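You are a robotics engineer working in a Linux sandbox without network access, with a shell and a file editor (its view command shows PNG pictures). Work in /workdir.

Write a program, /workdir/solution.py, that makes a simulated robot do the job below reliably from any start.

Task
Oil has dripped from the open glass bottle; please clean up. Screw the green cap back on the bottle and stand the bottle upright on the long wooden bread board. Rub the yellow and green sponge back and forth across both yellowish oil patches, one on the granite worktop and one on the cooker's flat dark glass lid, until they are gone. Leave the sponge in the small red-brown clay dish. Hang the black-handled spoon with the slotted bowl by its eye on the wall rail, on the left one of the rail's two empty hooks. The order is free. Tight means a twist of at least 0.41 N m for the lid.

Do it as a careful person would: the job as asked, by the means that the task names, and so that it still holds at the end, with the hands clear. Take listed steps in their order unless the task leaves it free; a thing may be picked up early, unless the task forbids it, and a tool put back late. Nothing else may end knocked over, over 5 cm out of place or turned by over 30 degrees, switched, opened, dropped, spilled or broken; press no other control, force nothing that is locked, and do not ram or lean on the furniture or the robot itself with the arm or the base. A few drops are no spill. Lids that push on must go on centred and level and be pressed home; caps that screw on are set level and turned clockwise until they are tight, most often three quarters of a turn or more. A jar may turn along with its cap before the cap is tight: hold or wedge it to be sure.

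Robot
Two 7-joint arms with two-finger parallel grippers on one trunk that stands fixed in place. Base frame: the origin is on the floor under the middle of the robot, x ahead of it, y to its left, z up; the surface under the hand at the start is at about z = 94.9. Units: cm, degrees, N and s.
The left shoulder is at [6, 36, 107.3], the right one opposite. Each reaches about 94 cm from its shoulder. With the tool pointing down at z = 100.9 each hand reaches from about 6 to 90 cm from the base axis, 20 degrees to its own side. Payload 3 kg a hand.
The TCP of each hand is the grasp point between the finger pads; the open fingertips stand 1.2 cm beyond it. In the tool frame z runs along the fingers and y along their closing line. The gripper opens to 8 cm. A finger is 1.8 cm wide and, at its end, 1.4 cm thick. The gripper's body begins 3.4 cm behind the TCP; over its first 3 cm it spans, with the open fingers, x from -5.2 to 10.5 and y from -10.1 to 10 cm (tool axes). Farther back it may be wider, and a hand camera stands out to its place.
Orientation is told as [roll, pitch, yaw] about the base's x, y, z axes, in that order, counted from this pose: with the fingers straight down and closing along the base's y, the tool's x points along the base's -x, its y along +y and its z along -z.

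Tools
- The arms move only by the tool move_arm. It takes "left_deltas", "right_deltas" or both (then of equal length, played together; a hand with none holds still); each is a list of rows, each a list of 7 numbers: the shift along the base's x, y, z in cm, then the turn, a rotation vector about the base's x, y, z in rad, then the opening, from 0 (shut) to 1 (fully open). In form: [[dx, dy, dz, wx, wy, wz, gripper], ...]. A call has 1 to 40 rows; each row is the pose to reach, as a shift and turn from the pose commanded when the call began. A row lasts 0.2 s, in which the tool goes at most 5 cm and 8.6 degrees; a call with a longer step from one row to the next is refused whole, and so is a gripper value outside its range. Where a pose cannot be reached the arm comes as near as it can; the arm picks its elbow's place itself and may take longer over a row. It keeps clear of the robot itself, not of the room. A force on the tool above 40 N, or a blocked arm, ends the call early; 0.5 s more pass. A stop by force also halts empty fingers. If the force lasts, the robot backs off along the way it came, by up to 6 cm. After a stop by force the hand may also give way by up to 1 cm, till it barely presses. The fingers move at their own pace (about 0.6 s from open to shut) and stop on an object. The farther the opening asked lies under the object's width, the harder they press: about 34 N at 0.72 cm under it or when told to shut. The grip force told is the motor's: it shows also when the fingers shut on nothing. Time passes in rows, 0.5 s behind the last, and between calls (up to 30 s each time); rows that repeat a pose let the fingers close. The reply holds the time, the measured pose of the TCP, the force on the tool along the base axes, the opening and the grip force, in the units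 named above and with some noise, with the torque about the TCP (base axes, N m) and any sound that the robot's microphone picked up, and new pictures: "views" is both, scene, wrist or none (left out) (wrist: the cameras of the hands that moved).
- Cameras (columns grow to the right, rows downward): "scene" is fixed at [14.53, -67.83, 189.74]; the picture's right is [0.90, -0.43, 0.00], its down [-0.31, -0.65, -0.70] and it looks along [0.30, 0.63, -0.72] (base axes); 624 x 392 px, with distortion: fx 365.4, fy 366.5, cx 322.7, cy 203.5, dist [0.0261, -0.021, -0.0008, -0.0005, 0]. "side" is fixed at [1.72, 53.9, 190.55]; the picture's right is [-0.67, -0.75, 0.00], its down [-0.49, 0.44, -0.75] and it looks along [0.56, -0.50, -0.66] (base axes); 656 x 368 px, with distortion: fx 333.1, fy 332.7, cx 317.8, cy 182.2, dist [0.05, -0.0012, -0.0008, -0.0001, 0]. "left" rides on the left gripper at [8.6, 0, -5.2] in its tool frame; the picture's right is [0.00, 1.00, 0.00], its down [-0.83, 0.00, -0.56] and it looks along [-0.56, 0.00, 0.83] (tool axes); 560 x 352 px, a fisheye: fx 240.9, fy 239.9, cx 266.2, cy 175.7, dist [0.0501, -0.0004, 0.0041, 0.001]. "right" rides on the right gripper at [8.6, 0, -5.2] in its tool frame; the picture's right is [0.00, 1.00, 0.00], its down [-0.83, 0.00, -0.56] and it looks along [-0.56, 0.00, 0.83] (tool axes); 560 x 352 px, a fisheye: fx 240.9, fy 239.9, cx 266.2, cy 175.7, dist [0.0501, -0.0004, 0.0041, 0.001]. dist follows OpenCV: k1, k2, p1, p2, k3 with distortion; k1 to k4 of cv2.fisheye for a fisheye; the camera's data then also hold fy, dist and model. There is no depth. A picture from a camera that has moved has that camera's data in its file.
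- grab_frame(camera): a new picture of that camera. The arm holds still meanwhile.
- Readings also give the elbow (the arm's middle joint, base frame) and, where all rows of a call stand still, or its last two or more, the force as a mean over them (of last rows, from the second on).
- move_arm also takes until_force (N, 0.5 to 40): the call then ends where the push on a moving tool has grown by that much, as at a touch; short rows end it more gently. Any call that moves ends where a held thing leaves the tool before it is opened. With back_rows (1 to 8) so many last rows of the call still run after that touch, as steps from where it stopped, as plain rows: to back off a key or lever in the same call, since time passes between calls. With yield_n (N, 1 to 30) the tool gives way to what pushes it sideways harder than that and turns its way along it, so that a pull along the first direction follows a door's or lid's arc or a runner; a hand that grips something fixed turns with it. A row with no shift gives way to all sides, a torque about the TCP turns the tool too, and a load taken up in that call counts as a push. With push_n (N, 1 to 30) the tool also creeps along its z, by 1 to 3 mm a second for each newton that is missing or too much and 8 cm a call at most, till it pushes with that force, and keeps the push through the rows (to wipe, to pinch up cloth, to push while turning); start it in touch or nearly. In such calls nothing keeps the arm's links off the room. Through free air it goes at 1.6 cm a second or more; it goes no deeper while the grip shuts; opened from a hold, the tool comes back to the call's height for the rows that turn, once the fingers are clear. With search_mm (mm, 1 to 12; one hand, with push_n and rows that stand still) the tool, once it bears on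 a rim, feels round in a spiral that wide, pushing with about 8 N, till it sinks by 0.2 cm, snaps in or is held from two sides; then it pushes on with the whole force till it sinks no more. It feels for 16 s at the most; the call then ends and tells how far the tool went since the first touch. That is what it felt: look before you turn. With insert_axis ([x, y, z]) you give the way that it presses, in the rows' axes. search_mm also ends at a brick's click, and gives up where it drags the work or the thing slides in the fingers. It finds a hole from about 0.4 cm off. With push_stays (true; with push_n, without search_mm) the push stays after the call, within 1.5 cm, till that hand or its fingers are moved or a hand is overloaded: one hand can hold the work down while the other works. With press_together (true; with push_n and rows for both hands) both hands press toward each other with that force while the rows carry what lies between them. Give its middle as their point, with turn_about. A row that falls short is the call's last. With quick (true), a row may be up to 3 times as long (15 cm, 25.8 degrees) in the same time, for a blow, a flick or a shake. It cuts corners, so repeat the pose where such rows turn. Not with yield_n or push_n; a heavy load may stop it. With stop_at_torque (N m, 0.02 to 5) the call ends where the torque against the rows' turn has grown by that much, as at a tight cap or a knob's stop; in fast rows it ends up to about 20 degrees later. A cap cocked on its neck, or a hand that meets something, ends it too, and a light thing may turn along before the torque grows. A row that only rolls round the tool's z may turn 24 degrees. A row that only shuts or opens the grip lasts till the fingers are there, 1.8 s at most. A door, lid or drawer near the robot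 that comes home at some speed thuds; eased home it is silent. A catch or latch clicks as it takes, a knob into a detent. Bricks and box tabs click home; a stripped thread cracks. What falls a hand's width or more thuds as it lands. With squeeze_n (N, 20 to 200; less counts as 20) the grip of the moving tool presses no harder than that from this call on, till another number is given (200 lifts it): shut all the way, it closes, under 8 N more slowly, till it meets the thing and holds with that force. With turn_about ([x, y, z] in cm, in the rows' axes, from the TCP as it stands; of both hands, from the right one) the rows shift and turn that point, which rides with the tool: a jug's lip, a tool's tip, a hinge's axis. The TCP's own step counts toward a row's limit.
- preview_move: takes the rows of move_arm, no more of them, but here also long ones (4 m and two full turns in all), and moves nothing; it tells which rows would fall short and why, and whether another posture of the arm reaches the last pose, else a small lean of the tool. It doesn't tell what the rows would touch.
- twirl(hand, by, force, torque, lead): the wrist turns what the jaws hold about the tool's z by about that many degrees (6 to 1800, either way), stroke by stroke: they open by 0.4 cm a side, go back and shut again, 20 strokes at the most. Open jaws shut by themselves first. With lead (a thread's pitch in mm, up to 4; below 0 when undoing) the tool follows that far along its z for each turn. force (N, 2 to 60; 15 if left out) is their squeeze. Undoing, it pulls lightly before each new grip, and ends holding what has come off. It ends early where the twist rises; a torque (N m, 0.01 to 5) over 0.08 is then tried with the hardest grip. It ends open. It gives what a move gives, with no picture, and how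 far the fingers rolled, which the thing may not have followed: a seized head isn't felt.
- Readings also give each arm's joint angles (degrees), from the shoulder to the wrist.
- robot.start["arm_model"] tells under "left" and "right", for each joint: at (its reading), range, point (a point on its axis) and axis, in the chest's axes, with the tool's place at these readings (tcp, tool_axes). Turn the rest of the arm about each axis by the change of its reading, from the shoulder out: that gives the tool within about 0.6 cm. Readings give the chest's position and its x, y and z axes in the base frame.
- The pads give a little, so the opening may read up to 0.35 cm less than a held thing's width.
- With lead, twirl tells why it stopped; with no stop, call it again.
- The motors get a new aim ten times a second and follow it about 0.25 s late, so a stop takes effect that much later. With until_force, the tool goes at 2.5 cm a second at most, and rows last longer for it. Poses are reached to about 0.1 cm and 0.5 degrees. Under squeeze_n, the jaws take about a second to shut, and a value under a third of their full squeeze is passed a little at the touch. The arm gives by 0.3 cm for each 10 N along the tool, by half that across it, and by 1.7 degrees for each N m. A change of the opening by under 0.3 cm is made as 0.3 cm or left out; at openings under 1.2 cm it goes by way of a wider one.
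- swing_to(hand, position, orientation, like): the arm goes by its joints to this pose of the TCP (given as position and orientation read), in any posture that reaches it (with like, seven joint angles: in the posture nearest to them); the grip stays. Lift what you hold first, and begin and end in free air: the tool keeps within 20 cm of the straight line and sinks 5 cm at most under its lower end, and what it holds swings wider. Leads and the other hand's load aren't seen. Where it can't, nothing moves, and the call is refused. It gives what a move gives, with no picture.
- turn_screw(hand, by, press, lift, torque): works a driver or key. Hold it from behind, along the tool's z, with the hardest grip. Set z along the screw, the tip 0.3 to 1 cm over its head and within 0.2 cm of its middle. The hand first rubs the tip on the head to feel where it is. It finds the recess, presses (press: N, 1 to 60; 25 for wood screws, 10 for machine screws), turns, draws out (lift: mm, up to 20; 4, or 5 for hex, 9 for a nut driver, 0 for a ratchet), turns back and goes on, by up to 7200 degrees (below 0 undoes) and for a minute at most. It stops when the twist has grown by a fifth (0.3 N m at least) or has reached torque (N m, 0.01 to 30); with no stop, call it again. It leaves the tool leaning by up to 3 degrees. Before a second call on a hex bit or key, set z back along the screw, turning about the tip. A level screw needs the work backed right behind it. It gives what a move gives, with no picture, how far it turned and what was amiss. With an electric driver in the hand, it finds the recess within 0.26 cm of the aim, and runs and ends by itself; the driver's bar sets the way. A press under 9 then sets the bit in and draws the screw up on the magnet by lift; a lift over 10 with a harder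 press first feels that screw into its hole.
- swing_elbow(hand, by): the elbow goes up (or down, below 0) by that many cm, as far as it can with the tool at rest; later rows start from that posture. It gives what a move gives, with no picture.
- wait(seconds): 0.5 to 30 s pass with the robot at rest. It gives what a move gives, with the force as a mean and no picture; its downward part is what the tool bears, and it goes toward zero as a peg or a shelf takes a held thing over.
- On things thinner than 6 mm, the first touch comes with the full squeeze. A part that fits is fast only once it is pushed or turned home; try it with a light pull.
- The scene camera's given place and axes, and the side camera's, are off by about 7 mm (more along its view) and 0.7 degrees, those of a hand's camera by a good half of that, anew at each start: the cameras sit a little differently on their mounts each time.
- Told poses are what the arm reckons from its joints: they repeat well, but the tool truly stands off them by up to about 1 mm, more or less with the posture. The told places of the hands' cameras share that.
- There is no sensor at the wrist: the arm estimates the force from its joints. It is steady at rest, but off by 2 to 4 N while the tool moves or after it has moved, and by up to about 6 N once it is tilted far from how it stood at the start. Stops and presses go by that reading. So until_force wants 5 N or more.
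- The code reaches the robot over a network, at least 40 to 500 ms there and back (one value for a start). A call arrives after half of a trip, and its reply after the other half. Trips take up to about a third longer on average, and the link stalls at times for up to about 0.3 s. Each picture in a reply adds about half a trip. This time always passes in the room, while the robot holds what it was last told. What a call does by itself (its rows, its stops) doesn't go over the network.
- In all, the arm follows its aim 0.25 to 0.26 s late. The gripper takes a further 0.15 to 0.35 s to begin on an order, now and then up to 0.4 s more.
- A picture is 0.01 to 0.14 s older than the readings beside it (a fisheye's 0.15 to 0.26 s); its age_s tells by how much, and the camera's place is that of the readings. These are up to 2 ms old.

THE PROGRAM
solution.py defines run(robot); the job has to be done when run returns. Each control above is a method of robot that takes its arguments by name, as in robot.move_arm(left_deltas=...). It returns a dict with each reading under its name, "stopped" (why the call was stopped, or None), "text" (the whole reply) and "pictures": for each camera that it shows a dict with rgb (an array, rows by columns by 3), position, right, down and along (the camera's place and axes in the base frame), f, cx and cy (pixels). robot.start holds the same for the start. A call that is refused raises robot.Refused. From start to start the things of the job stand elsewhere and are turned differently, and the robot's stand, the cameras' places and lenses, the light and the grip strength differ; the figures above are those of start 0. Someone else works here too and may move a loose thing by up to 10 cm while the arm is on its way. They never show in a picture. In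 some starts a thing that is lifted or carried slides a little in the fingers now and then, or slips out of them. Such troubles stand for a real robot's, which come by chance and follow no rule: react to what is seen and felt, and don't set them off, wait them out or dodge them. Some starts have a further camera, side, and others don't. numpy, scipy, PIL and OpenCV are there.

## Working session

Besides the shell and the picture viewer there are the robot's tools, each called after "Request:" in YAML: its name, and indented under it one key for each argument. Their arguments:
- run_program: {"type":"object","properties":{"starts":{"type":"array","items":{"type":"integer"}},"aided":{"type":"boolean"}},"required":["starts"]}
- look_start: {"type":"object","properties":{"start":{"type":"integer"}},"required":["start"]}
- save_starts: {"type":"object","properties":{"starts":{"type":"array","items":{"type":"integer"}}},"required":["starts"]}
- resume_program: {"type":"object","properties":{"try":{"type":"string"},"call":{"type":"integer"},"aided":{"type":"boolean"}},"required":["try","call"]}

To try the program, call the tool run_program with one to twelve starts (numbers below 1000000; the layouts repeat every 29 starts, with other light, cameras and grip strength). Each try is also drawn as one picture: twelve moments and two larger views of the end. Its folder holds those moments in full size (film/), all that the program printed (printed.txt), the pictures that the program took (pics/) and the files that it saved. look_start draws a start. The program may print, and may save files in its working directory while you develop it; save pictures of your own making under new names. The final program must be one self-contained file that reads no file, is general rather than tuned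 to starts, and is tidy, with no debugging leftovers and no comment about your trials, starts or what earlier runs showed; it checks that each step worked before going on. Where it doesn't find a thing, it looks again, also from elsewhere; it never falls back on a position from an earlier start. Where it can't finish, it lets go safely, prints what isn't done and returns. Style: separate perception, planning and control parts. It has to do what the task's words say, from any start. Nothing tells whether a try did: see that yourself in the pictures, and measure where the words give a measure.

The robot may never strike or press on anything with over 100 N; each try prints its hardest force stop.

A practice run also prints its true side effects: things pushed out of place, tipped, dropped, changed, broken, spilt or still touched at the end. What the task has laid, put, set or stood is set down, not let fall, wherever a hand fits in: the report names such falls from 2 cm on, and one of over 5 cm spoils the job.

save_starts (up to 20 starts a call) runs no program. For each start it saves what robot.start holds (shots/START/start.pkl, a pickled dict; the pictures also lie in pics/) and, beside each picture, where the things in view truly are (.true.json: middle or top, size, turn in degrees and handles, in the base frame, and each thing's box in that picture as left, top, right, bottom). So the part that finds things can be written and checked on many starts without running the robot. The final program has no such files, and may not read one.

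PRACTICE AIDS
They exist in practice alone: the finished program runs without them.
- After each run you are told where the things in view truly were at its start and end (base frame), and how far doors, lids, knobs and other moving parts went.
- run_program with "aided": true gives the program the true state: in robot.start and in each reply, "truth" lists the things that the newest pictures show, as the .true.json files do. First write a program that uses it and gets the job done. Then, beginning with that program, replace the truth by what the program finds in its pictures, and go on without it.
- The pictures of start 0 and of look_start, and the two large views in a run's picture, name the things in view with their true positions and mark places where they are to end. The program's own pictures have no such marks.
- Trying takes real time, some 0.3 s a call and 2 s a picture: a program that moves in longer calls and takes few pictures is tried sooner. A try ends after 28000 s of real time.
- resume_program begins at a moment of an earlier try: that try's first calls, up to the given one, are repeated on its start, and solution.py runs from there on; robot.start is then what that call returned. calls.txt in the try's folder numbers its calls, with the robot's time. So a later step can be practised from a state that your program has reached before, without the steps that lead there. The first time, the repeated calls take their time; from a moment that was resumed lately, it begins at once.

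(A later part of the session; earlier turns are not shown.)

View /workdir/v/m.png

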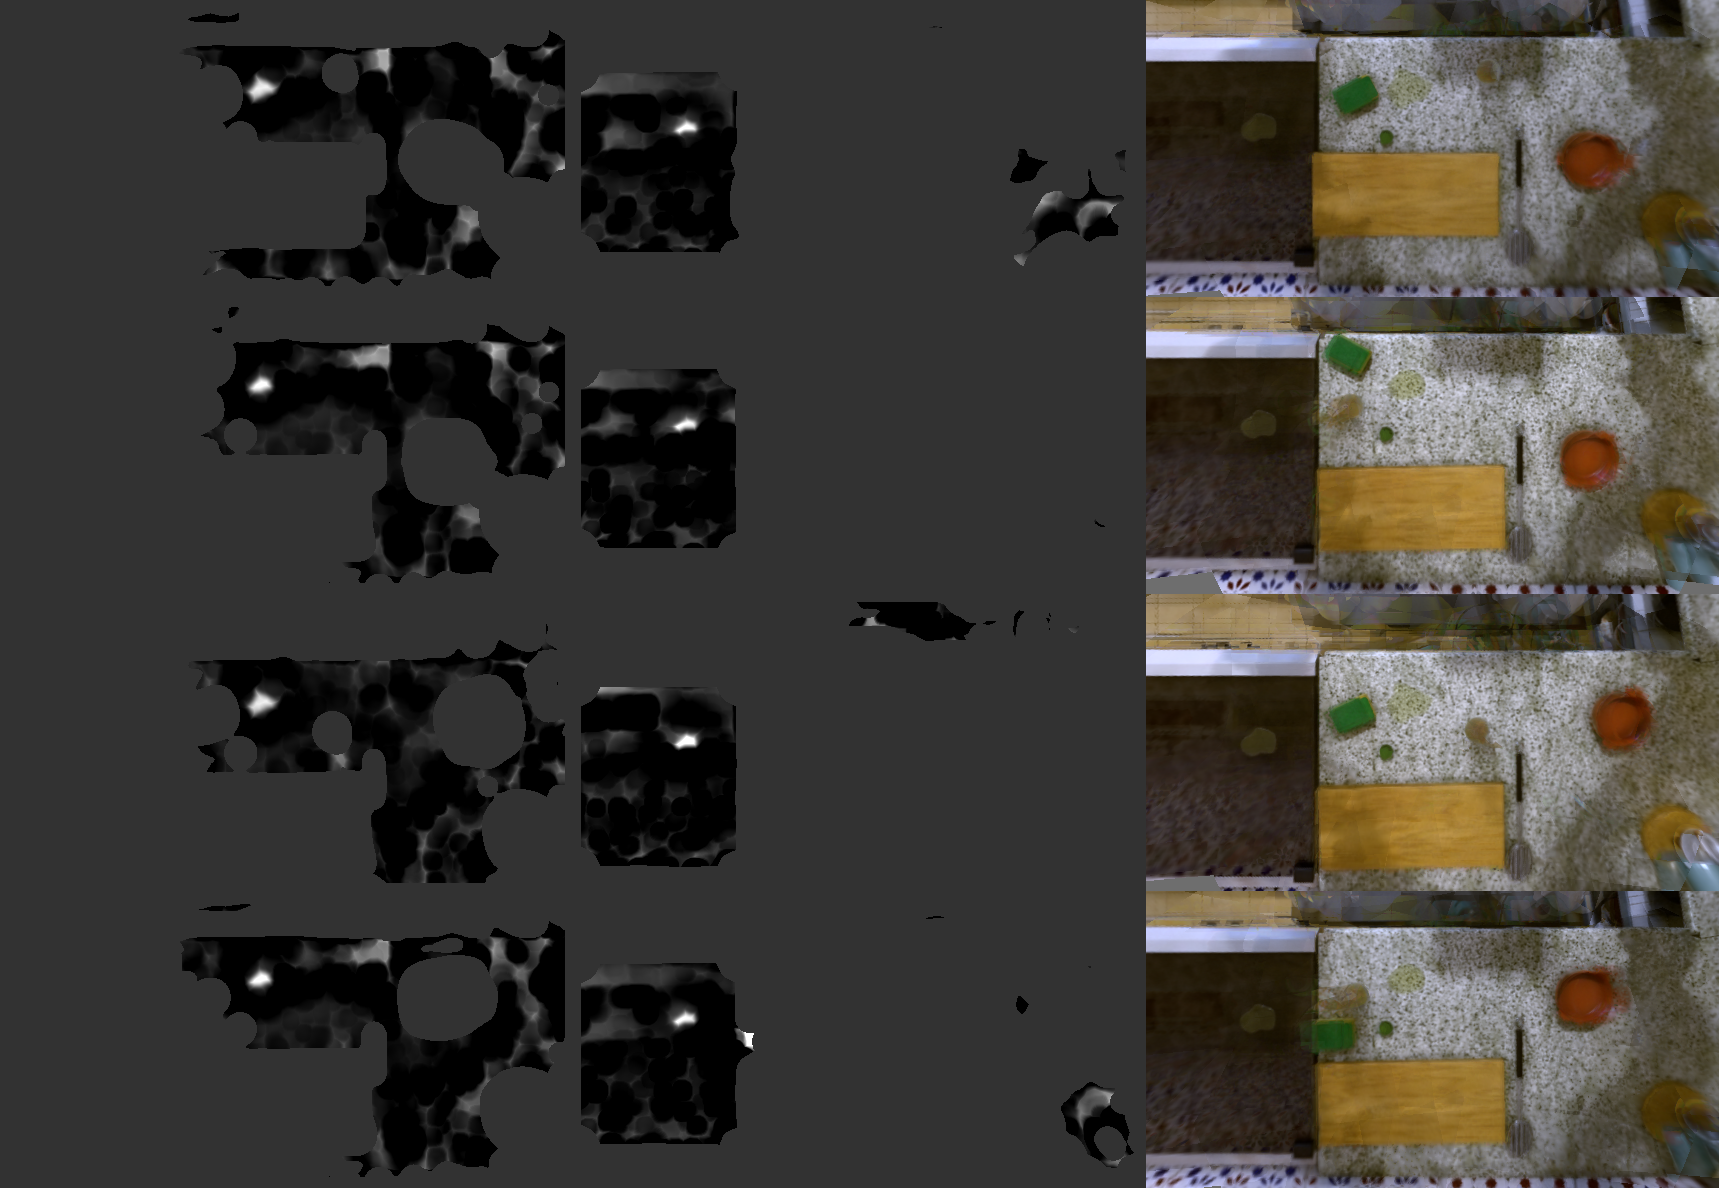

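```bash
cd /workdir && ls && ls src dev runs && cat src/a_head.py && cat src/b_view.py
```

```text
dev
dv.py
lg.sh
mont.py
mounts.pkl
pics
runs
shots
solution.py
src
start0
summ.py
t1.py
t2.py
t3.py
t4.py
t5.py
t6.py
t7.py
v
dev:
base0.py
e1.py
e2.py
e3.py
e4.py
kin0.py

runs:
003_start0
004_start0
004_start1
004_start17
004_start25
004_start5
004_start9
005_start0
006_start0

src:
a_head.py
b_view.py
c_find.py
"""Clean up the oil: cap the bottle on the board, wipe both patches, stow the sponge, hang the spoon.

Lengths are in cm, angles in degrees, forces in N; places are in the robot's base frame.
"""
import itertools
import warnings
from dataclasses import dataclass

import cv2
import numpy as np
from scipy import ndimage, optimize, signal
from scipy.spatial.transform import Rotation

HANDS = ("left", "right")
SIDE = {"left": 1, "right": -1}
OTHER = {"left": "right", "right": "left"}
EX, EY, EZ = np.eye(3)
DOWN = np.diag([-1.0, 1.0, -1.0])
FULL_OPENING = 8.0
FINGERTIP = 1.2

# The sizes of the things of the job.
WORKTOP = 94.9
BOTTLE_HEIGHT, BOTTLE_RADIUS, COLLAR_HEIGHT = 24.8, 3.3, 23.0
CAP_HEIGHT, CAP_RADIUS = 1.6, 1.65
BOARD_SIZE = (46.0, 20.0, 1.6)
SPONGE_SIZE = (9.0, 6.0, 3.2)
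DISH_RADIUS, DISH_HEIGHT = 6.2, 3.9
HANDLE_SIZE = (12.0, 1.6, 0.5)
HANDLE_LEVEL = WORKTOP + 0.8
EYE_TO_HANDLE, EYE_TO_BOWL_END, BOWL_RADIUS = 1.55, 33.0, 3.5
RAIL_RADIUS = 0.6
HOOK_TIP, HOOK_CROOK = np.array([-2.7, 0.0, -4.6]), np.array([-0.8, 0.0, -5.6])  # from the rail's axis
BOARD_TOP = WORKTOP + BOARD_SIZE[2]


class Trouble(Exception):
    """A step did not go as planned."""


# ======================================================================================
# Geometry
# ======================================================================================

def unit(v):
    v = np.asarray(v, float)
    return v / np.linalg.norm(v, axis=-1, keepdims=True)


def distance(a, b):
    return np.linalg.norm(np.asarray(a, float) - b, axis=-1)


def at_height(xy, z):
    xy = np.asarray(xy, float)[..., :2]
    return np.concatenate([xy, np.full(xy.shape[:-1] + (1,), z)], axis=-1)


def heading(degrees):
    return np.array([np.cos(np.radians(degrees)), np.sin(np.radians(degrees)), 0.0])


def bearing(v):
    return np.degrees(np.arctan2(v[1], v[0]))


def wrap(degrees, period=360.0):
    return (degrees + period / 2) % period - period / 2


def turn(axis, degrees):
    return cv2.Rodrigues(np.asarray(axis, float) * np.radians(degrees))[0]


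def rotation_between(start, end):
    return Rotation.from_matrix(end @ start.T).as_rotvec()


def pointing_down(yaw=0.0, pitch=0.0):
    """Tool axes with the fingers down; a positive pitch tips them towards the camera's side."""
    return turn(EZ, yaw) @ turn(EY, pitch) @ DOWN


def pointing_level(yaw):
    """Tool axes with the fingers level and the camera on top."""
    ahead = heading(yaw)
    return np.column_stack([EZ, np.cross(ahead, EZ), ahead])


def circle(radius, count=48):
    angles = np.arange(count) * 2 * np.pi / count
    return radius * np.column_stack([np.cos(angles), np.sin(angles), np.zeros(count)])


def cylinder(foot, radius, height, axes=np.eye(3)):
    rim = circle(radius, 32)
    return np.vstack([rim, rim + height * EZ]) @ axes.T + foot


def box(centre, size, axes):
    return np.array(list(itertools.product((-0.5, 0.5), repeat=3))) * size @ axes.T + centre


@dataclass
class Thing:
    """Where something lies: its middle and the direction of its length."""
    centre: np.ndarray
    yaw: float = 0.0


class Sheet:
    """A raster of points on a plane: rows run along `first`, columns along `second`."""

    def __init__(self, origin, first, second, first_span, second_span, step):
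        self.origin, self.first, self.second = (np.asarray(v, float) for v in (origin, first, second))
        self.low = np.array([first_span[0], second_span[0]], float)
        self.step = step
        self.shape = tuple(int(round((b - a) / step)) + 1 for a, b in (first_span, second_span))
        self.points = self.place(np.moveaxis(np.indices(self.shape), 0, -1))

    @classmethod
    def level(cls, z, x_span, y_span, step):
        return cls([0, 0, z], EX, EY, x_span, y_span, step)

    @classmethod
    def around(cls, xy, z, reach, step):
        return cls(at_height(xy, z), EX, EY, (-reach, reach), (-reach, reach), step)

    def place(self, index):
        along = self.low + np.asarray(index, float) * self.step
        return self.origin + along[..., :1] * self.first + along[..., 1:] * self.second

    def blur(self, image, width):
        return cv2.GaussianBlur(np.asarray(image, np.float32), (0, 0), width / self.step)

    def annulus(self, inner, outer):
        span = np.arange(-int(outer / self.step) - 1, int(outer / self.step) + 2)
        radius = np.hypot(*np.meshgrid(span, span))
        cover = np.minimum(outer / self.step - radius, radius - inner / self.step if inner else 1.0)
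        return np.clip(cover + 0.5, 0, 1).astype(np.float32)

    def ring_mean(self, image, inner, outer):
        kernel = self.annulus(inner, outer)
        return cv2.filter2D(np.asarray(image, np.float32), -1, kernel / kernel.sum(), borderType=cv2.BORDER_CONSTANT)

    def blobs(self, mask, thinnest):
        """The points of each connected part of a mask, without slivers, the largest part first."""
        kernel = (self.annulus(0, thinnest / 2) > 0.5).astype(np.uint8)
        labels, count = ndimage.label(cv2.morphologyEx(mask.astype(np.uint8), cv2.MORPH_OPEN, kernel))
        return sorted((self.points[labels == n + 1] for n in range(count)), key=len, reverse=True)


# ======================================================================================
# Perception: the hand cameras
# ======================================================================================

class View:
    """One fisheye picture of a hand camera."""

    def __init__(self, hand, picture, mount=np.zeros(6), balance=np.ones(3)):
        self.hand = hand
        self.rgb = np.asarray(picture["rgb"] * balance, np.float32)
        self.focal = np.array([picture["f"], picture.get("fy", picture["f"])])
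        self.middle = np.array([picture["cx"], picture["cy"]])
        self.distortion = np.append(np.asarray(picture["dist"], float)[3::-1], 1.0)
        self.told_position = np.asarray(picture["position"], float)
        axes = np.column_stack([picture["right"], picture["down"], picture["along"]])
        self.told_axes = Rotation.from_matrix(axes).as_matrix()
        self.set_mount(mount)

    def set_mount(self, mount):
        """Correct the told pose by a shift and a turn (degrees) in the camera's own axes."""
        self.position = self.told_position + self.told_axes @ mount[:3]
        self.axes = self.told_axes @ turn(mount[3:], 1.0)

    def pixel(self, points):
        local = (np.asarray(points, float) - self.position) @ self.axes
        off_axis = np.hypot(local[..., 0], local[..., 1]) + 1e-9
        angle = np.arctan2(off_axis, local[..., 2])
        bent = angle * np.polyval(self.distortion, angle ** 2)
        return local[..., :2] * (bent / off_axis)[..., None] * self.focal + self.middle

    def local_ray(self, pixels):
        flat = (np.asarray(pixels, float) - self.middle) / self.focal
        bent = np.linalg.norm(flat, axis=-1, keepdims=True) + 1e-9
        angle = bent
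        for _ in range(10):
            angle = bent / np.polyval(self.distortion, angle ** 2)
        return np.concatenate([flat * np.sin(angle) / bent, np.cos(angle)], axis=-1)

    def ray(self, pixels):
        return self.local_ray(pixels) @ self.axes.T

    def on_level(self, rays, z):
        return self.position + rays * ((z - self.position[2]) / rays[..., 2:])

    def sample(self, points, image=None):
        """The picture's values where a two-dimensional array of points shows in it."""
        where = self.pixel(points).astype(np.float32)
        image = self.rgb if image is None else np.asarray(image, np.float32)
        return cv2.remap(image, where[..., 0], where[..., 1], cv2.INTER_LINEAR)

    def frames(self, points):
        """Whether points fall inside the picture."""
        where = self.pixel(points)
        inside = ((where > 1) & (where < np.array(self.rgb.shape[1::-1]) - 2)).all(axis=-1)
        return inside & (np.linalg.norm((where - self.middle) / self.focal, axis=-1) < 1.13)

    def sees(self, points):
        """Whether points fall in the part of the picture that open fingers leave free."""
        across, down = np.moveaxis((self.pixel(points) - self.middle) / self.focal, -1, 0)
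        return self.frames(points) & ((down < 0.22) | ((np.abs(across) < 0.3) & (down < 0.55)))


def peak(score):
    """The highest point of a score map, to a fraction of a cell, and its height."""
    top = np.unravel_index(np.argmax(score), score.shape)
    place = np.array(top, float)
    for axis, index in enumerate(top):
        line = score[top[:axis] + (slice(None),) + top[axis + 1:]]
        if 0 < index < len(line) - 1:
            before, here, after = line[index - 1:index + 2]
            place[axis] += 0.5 * (after - before) / max(2 * here - before - after, 1e-9)
    return place, float(score[top])


def match_speckles(views, search):
    """For each pair of views, the camera rays under which both see the same bits of granite."""
    sheet = Sheet.level(WORKTOP, (20, 84), (-36, 52), 0.125)
    half, reach = 16, int(search / sheet.step)
    grain, usable = [], []
    for view in views:
        grey = np.log(view.sample(sheet.points).mean(axis=-1) + 20)
        grain.append(sheet.blur(grey, 0.12) - sheet.blur(grey, 0.6))
        steep = unit(view.position - sheet.points)[..., 2] > 0.6
        usable.append(ndimage.minimum_filter(view.sees(sheet.points) & steep, 2 * half))
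    edge = half + reach
    cells = list(itertools.product(*(range(edge, size - edge, 2 * half) for size in sheet.shape)))
    matches = []
    for a, b in itertools.combinations(range(len(views)), 2):
        found = []
        for i, j in cells:
            if usable[a][i, j] and usable[b][i, j]:
                score = cv2.matchTemplate(grain[b][i - edge:i + edge, j - edge:j + edge],
                                          grain[a][i - half:i + half, j - half:j + half], cv2.TM_CCOEFF_NORMED)
                place, height = peak(score)
                if height > 0.7 and (score > 0.7 * height).sum() < 25 and np.abs(place - reach).max() < reach - 1:
                    found.append([(i, j), place - reach + (i, j)])
        if len(found) >= 5:
            points = sheet.place(found)
            matches.append([(views[k], unit(points[:, n] - views[k].position) @ views[k].axes)
                            for n, k in enumerate((a, b))])
    return matches


def calibrate_mounts(views):
    """How each hand's camera truly sits: the mounts with which all views agree on the granite."""
    def misfit(values):
        for view in views:
            view.set_mount(values.reshape(2, 6)[HANDS.index(view.hand)])
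        gaps = [(a.on_level(rays_a @ a.axes.T, WORKTOP) - b.on_level(rays_b @ b.axes.T, WORKTOP))[:, :2].ravel()
                for (a, rays_a), (b, rays_b) in matches]
        return np.concatenate(gaps + [0.1 * values])

    values = np.zeros(12)
    for search in (3.0, 1.0):
        matches = match_speckles(views, search)
        values = optimize.least_squares(misfit, values, loss="soft_l1", f_scale=0.05).x
        misfit(values)
    return dict(zip(HANDS, values.reshape(2, 6)))


def calibrate_balance(views):
    """The gains of red, green and blue with which the granite looks grey in these views."""
    points = Sheet.level(WORKTOP, (32, 58), (-20, 30), 0.5).points
    colours = np.vstack([view.sample(points)[view.sees(points)] for view in views]) + 1
    return np.median(colours[:, 1:2] / colours, axis=0)
```

```bash
cd /workdir && cat src/c_find.py
```

```text
# ======================================================================================
# Perception: colours and outlines
# ======================================================================================

def greenness(rgb):
    return np.log((rgb[..., 1] + 8) / (rgb[..., 0] + 8))


def yellowness(rgb):
    return np.log((rgb[..., 1] + 8) / (rgb[..., 2] + 8))


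def above(values, threshold, softness):
    return np.clip((values - threshold) / softness, -1, 1)


def cap_colour(rgb):
    """Like the other colour tests: 1 where the colour is the thing's, -1 where it is not."""
    green = greenness(rgb)
    return np.minimum.reduce([above(green, 0.13, 0.06), -above(green, 0.58, 0.06), above(yellowness(rgb), 0.45, 0.15)])


def scourer_colour(rgb):
    return above(greenness(rgb), 0.45, 0.1)


def dish_colour(rgb):
    return -above(greenness(rgb), -0.45, 0.1)


def board_colour(rgb):
    green = greenness(rgb)
    return np.minimum.reduce([above(green, -0.48, 0.05), -above(green, -0.11, 0.05),
                              above(yellowness(rgb), 0.4, 0.1), above(rgb[..., 1], 45, 8)])


def darkness(image, inside, outside):
    """Like a colour test, for a dark thing whose level and whose surroundings' level are known."""
    contrast = max(outside - inside, 10.0)
    return -above(image, inside + 0.4 * contrast, 0.2 * contrast)


def mosaic(views, sheet):
    """What a plane looks like, by the median of the views, and where any of them sees it."""
    colours = np.array([view.sample(sheet.points) for view in views])
    seen = np.array([view.sees(sheet.points) for view in views])
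    colours[~seen] = np.inf
    colours.sort(axis=0)
    count = seen.sum(axis=0)[None, ..., None]
    middle = sum(np.take_along_axis(colours, index, 0)[0] for index in (np.maximum(count - 1, 0) // 2, count // 2)) / 2
    return np.where(count[0] > 0, middle, 110).astype(np.float32), seen.any(axis=0)


def work_area(z, step=0.25):
    return Sheet.level(z, (18, 92), (-75, 68), step)


def rectangle(points):
    """The smallest rectangle round level points: the thing, its length and its width."""
    centre, (a, b), angle = cv2.minAreaRect(np.ascontiguousarray(points[:, :2], np.float32))
    return Thing(at_height(centre, points[0, 2]), wrap(angle if a >= b else angle + 90, 180)), max(a, b), min(a, b)


def outline(view, corners):
    """The outline in a view, in pixels, of the convex body that has these corners."""
    rays = unit(corners - view.position)
    axis = unit(rays.mean(axis=0))
    across = unit(np.cross(axis, view.axes[:, 1]))
    flat = rays @ np.column_stack([across, np.cross(axis, across)]) / (rays @ axis)[:, None]
    hull = rays[cv2.convexHull(flat.astype(np.float32), returnPoints=False).ravel()]
    shares = np.linspace(0, 1, 320 // len(corners), endpoint=False)[:, None]
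    between = hull[:, None] * (1 - shares) + np.roll(hull, -1, axis=0)[:, None] * shares
    return view.pixel(view.position + between.reshape(-1, 3))


def fit_outline(view, evidence, body, guess, steps):
    """The values for which body(values) covers the most evidence, and the mean evidence that it covers."""
    row_sums = np.cumsum(np.pad(evidence.astype(float), 1), axis=1)

    def cover(values):
        edge = outline(view, body(values))
        following = np.roll(edge, -1, axis=0)
        column, row = ((edge + following) / 2).T
        rise = following[:, 1] - edge[:, 1]
        area = column @ rise
        total = ndimage.map_coordinates(row_sums, [row + 1, column + 0.5], order=1, mode="nearest") @ rise
        return total * np.sign(area), abs(area)

    values = np.asarray(guess, float)
    for scale in (1.0, -0.3):
        simplex = np.vstack([values, values + scale * np.diag(steps)])
        options = {"initial_simplex": simplex, "xatol": 0.01, "fatol": 0.5, "maxfev": 250}
        values = optimize.minimize(lambda v: -cover(v)[0], values, method="Nelder-Mead", options=options).x
    total, area = cover(values)
    return values, total / max(area, 1.0)


def nearest_view(views, corners):
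    """The closest view that shows all these points."""
    showing = [view for view in views if view.sees(corners).all()]
    return min(showing, key=lambda view: distance(view.position, corners.mean(axis=0)), default=None)


def settle(views, thing, body, colour):
    """Make a rough find exact in the closest view; None if its outline isn't there."""
    view = nearest_view(views, body(thing))
    if view is None:
        return None

    def moved(values):
        return Thing(thing.centre + at_height(values, 0), thing.yaw + values[2])

    values, quality = fit_outline(view, colour(view), lambda v: body(moved(v)), np.zeros(3), (0.4, 0.4, 3.0))
    return moved(values) if quality > 0.4 and np.hypot(*values[:2]) < 2.5 else None


# ======================================================================================
# Perception: the things of the job
# ======================================================================================

def collar_score(view, sheet):
    green = np.clip(view.sample(sheet.points, greenness(view.rgb)), 0.0, 0.3) * view.frames(sheet.points)
    beside = np.maximum(sheet.ring_mean(green, 0.4, 1.05), sheet.ring_mean(green, 1.95, 2.5))
    return sheet.ring_mean(green, 1.3, 1.7) - beside


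def find_bottle(views, foot_level=WORKTOP, near=None):
    """The foot of the open bottle, by the green collar under its mouth."""
    z = foot_level + COLLAR_HEIGHT
    sheet = work_area(z, 0.2) if near is None else Sheet.around(near, z, 5, 0.1)
    seen = np.array([view.sees(sheet.points) for view in views])
    scores = np.array([collar_score(view, sheet) for view in views]) * seen
    place, score = peak(scores.sum(axis=0) / np.maximum(seen.sum(axis=0), min(len(views), 3)))
    showing = [view for view in views if view.sees(sheet.place(place))]
    if score < 0.04 or not showing:
        return None
    sheet = Sheet.around(sheet.place(place), z, 3.2, 0.05)
    place, _ = peak(sum(collar_score(view, sheet) for view in showing))
    return Thing(at_height(sheet.place(place), foot_level))


def find_cap(views):
    for level in (WORKTOP, BOARD_TOP):
        sheet = work_area(level + CAP_HEIGHT / 2)
        colours, _ = mosaic(views, sheet)
        for points in sheet.blobs(cap_colour(colours) > 0, 1.5):
            cap, length, _ = rectangle(points)
            around = np.abs(distance(sheet.points, cap.centre) - 2.8) < 0.4
            on_board = (board_colour(colours[around]) > 0).mean() > 0.55
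            if 2.3 < length < 5.5 and on_board == (level == BOARD_TOP):
                cap = settle(views, cap, lambda c: cylinder(at_height(c.centre, level), CAP_RADIUS, CAP_HEIGHT),
                             lambda view: cap_colour(view.rgb))
                if cap:
                    return cap
    return None


def find_sponge(views, level=WORKTOP):
    """The sponge, by the green scourer on top of it."""
    scourer = (*SPONGE_SIZE[:2], 0.7)
    sheet = work_area(level + SPONGE_SIZE[2] - scourer[2] / 2)
    for points in sheet.blobs(scourer_colour(mosaic(views, sheet)[0]) > 0, 2.0):
        sponge, length, width = rectangle(points)
        if 7 < length < 12 and 4.5 < width < 8.5:
            sponge = settle(views, sponge, lambda s: box(s.centre, scourer, turn(EZ, s.yaw)),
                            lambda view: scourer_colour(view.rgb))
            if sponge:
                return Thing(at_height(sponge.centre, level + SPONGE_SIZE[2] / 2), sponge.yaw)
    return None


def find_dish(views):
    sheet = work_area(WORKTOP + DISH_HEIGHT - 0.3)
    colours, _ = mosaic(views, sheet)
    shape = np.vstack([circle(DISH_RADIUS, 32), circle(DISH_RADIUS - 0.9, 32) - (DISH_HEIGHT - 0.3) * EZ])
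    for points in sheet.blobs(ndimage.binary_fill_holes((dish_colour(colours) > 0) & (colours[..., 0] > 40)), 7.0):
        dish, length, width = rectangle(points)
        if width > 10 and length < 18:
            dish = settle(views, dish, lambda d: shape + d.centre, lambda view: dish_colour(view.rgb))
            if dish:
                return dish
    return None


def find_board(views):
    sheet = work_area(BOARD_TOP - 0.3)
    wood = ndimage.binary_fill_holes(sheet.blur(board_colour(mosaic(views, sheet)[0]), 0.4) > 0)
    for points in sheet.blobs(wood, 8.0):
        board, length, width = rectangle(points)
        if abs(length - BOARD_SIZE[0]) < 4 and abs(width - BOARD_SIZE[1]) < 3:
            return board
    return None


def handle_corners(spoon):
    return box(spoon.centre, HANDLE_SIZE, turn(EZ, spoon.yaw))


def handle_darkness(view, middle_line, across):
    """Evidence for the black handle, scaled by its own level and the level beside it."""
    image = view.rgb.max(axis=-1)
    inside = np.median(view.sample(middle_line[None], image))
    outside = np.percentile(view.sample(np.array([middle_line + k * across for k in (-2.2, -1.6, 1.6, 2.2)]), image), 60)
    return darkness(image, inside, outside) if inside < 0.6 * outside else -np.ones_like(image)


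def speckle_along(view, start, direction):
    """How much the brightness changes along the strip where the spoon's smooth steel shaft would lie."""
    strip = Sheet(start, direction, np.cross(EZ, direction), (7.0, 15.0), (-0.2, 0.2), 0.1)
    if not view.frames(strip.points).all():
        return None
    level = np.log(view.sample(strip.points).mean(axis=(1, 2)) + 8)
    return np.median(np.abs(level[4:] - level[:-4]))


def find_spoon(views, known=None):
    """The middle of the spoon's handle, and the direction from there to its bowl."""
    sheet = work_area(HANDLE_LEVEL, 0.2)
    colours, _ = mosaic(views, sheet)
    level = sheet.blur(colours.max(axis=-1), 0.15)
    bridged = cv2.morphologyEx(sheet.blur(level, 0.3), cv2.MORPH_CLOSE, (sheet.annulus(0, 2.0) > 0.5).astype(np.uint8))
    for points in sheet.blobs((level < 0.47 * bridged) & (bridged > 35), 0.8):
        spoon, length, width = rectangle(points)
        if not (10 < length < 15.5 and width < 3.0):
            continue
        along, across = heading(spoon.yaw), heading(spoon.yaw + 90)
        line = spoon.centre + np.linspace(-4, 4, 40)[:, None] * along
        spoon = settle(views, spoon, handle_corners, lambda view: handle_darkness(view, line, across))
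        if spoon is None:
            continue
        if known and abs(wrap(spoon.yaw - known.yaw, 180)) < 45:
            return Thing(spoon.centre, known.yaw + wrap(spoon.yaw - known.yaw, 180))
        ends = [[speckle_along(view, spoon.centre, way * along) for way in (1, -1)] for view in views]
        ends = [pair for pair in ends if None not in pair]
        if ends:
            ahead, behind = np.median(ends, axis=0)
            return Thing(spoon.centre, wrap(spoon.yaw + (0 if ahead < behind else 180)))
    return None


def oil_contrast(views, sheet, on_lid):
    """How much more like oil a surface looks than it does round about: 1 is a patch's full strength."""
    colours, seen = mosaic(views, sheet)
    colours = sheet.blur(colours, 0.2 if on_lid else 0.45)
    if on_lid:
        oily = (colours[..., 1] - 0.3 * colours[..., 0] - 0.45 * colours[..., 2]) / 8
        surface = colours[..., 1] < 80
    else:
        oily = yellowness(colours) / 0.2
        surface = (np.abs(greenness(colours)) < 0.1) & (np.abs(oily - 0.5) < 1.5) & (colours[..., 1] > 45)
    surface = ndimage.minimum_filter(surface & seen, int(1.6 / sheet.step))
    share = sheet.ring_mean(surface, 6.0, 9.0)
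    background = sheet.ring_mean(oily * surface, 6.0, 9.0) / np.maximum(share, 0.01)
    return oily, background, surface, share


def find_patch(views, on_lid):
    """The points of the oil patch on the granite or on the cooker's lid."""
    sheet = work_area(WORKTOP)
    oily, background, surface, share = oil_contrast(views, sheet, on_lid)
    whole = (sheet.ring_mean(surface, 0, 3.0) > 0.9) & (share > 0.5)
    core = cv2.erode(sheet.blur(oily, 0.4), (sheet.annulus(0, 2.0) > 0.5).astype(np.uint8))
    place, strength = peak((core - background) * whole)
    cell = tuple(np.round(place).astype(int))
    global DBG; DBG=((core - background) * whole,strength,oily)
    if strength < 0.3:
        return None
    threshold = (sheet.ring_mean(oily, 0, 2.0)[cell] + background[cell]) / 2
    middle = sheet.place(place)
    parts = sheet.blobs((oily > threshold) & surface & (distance(sheet.points, middle) < 8), 1.2)
    return min(parts, key=lambda points: distance(points, middle).min(), default=None)
```

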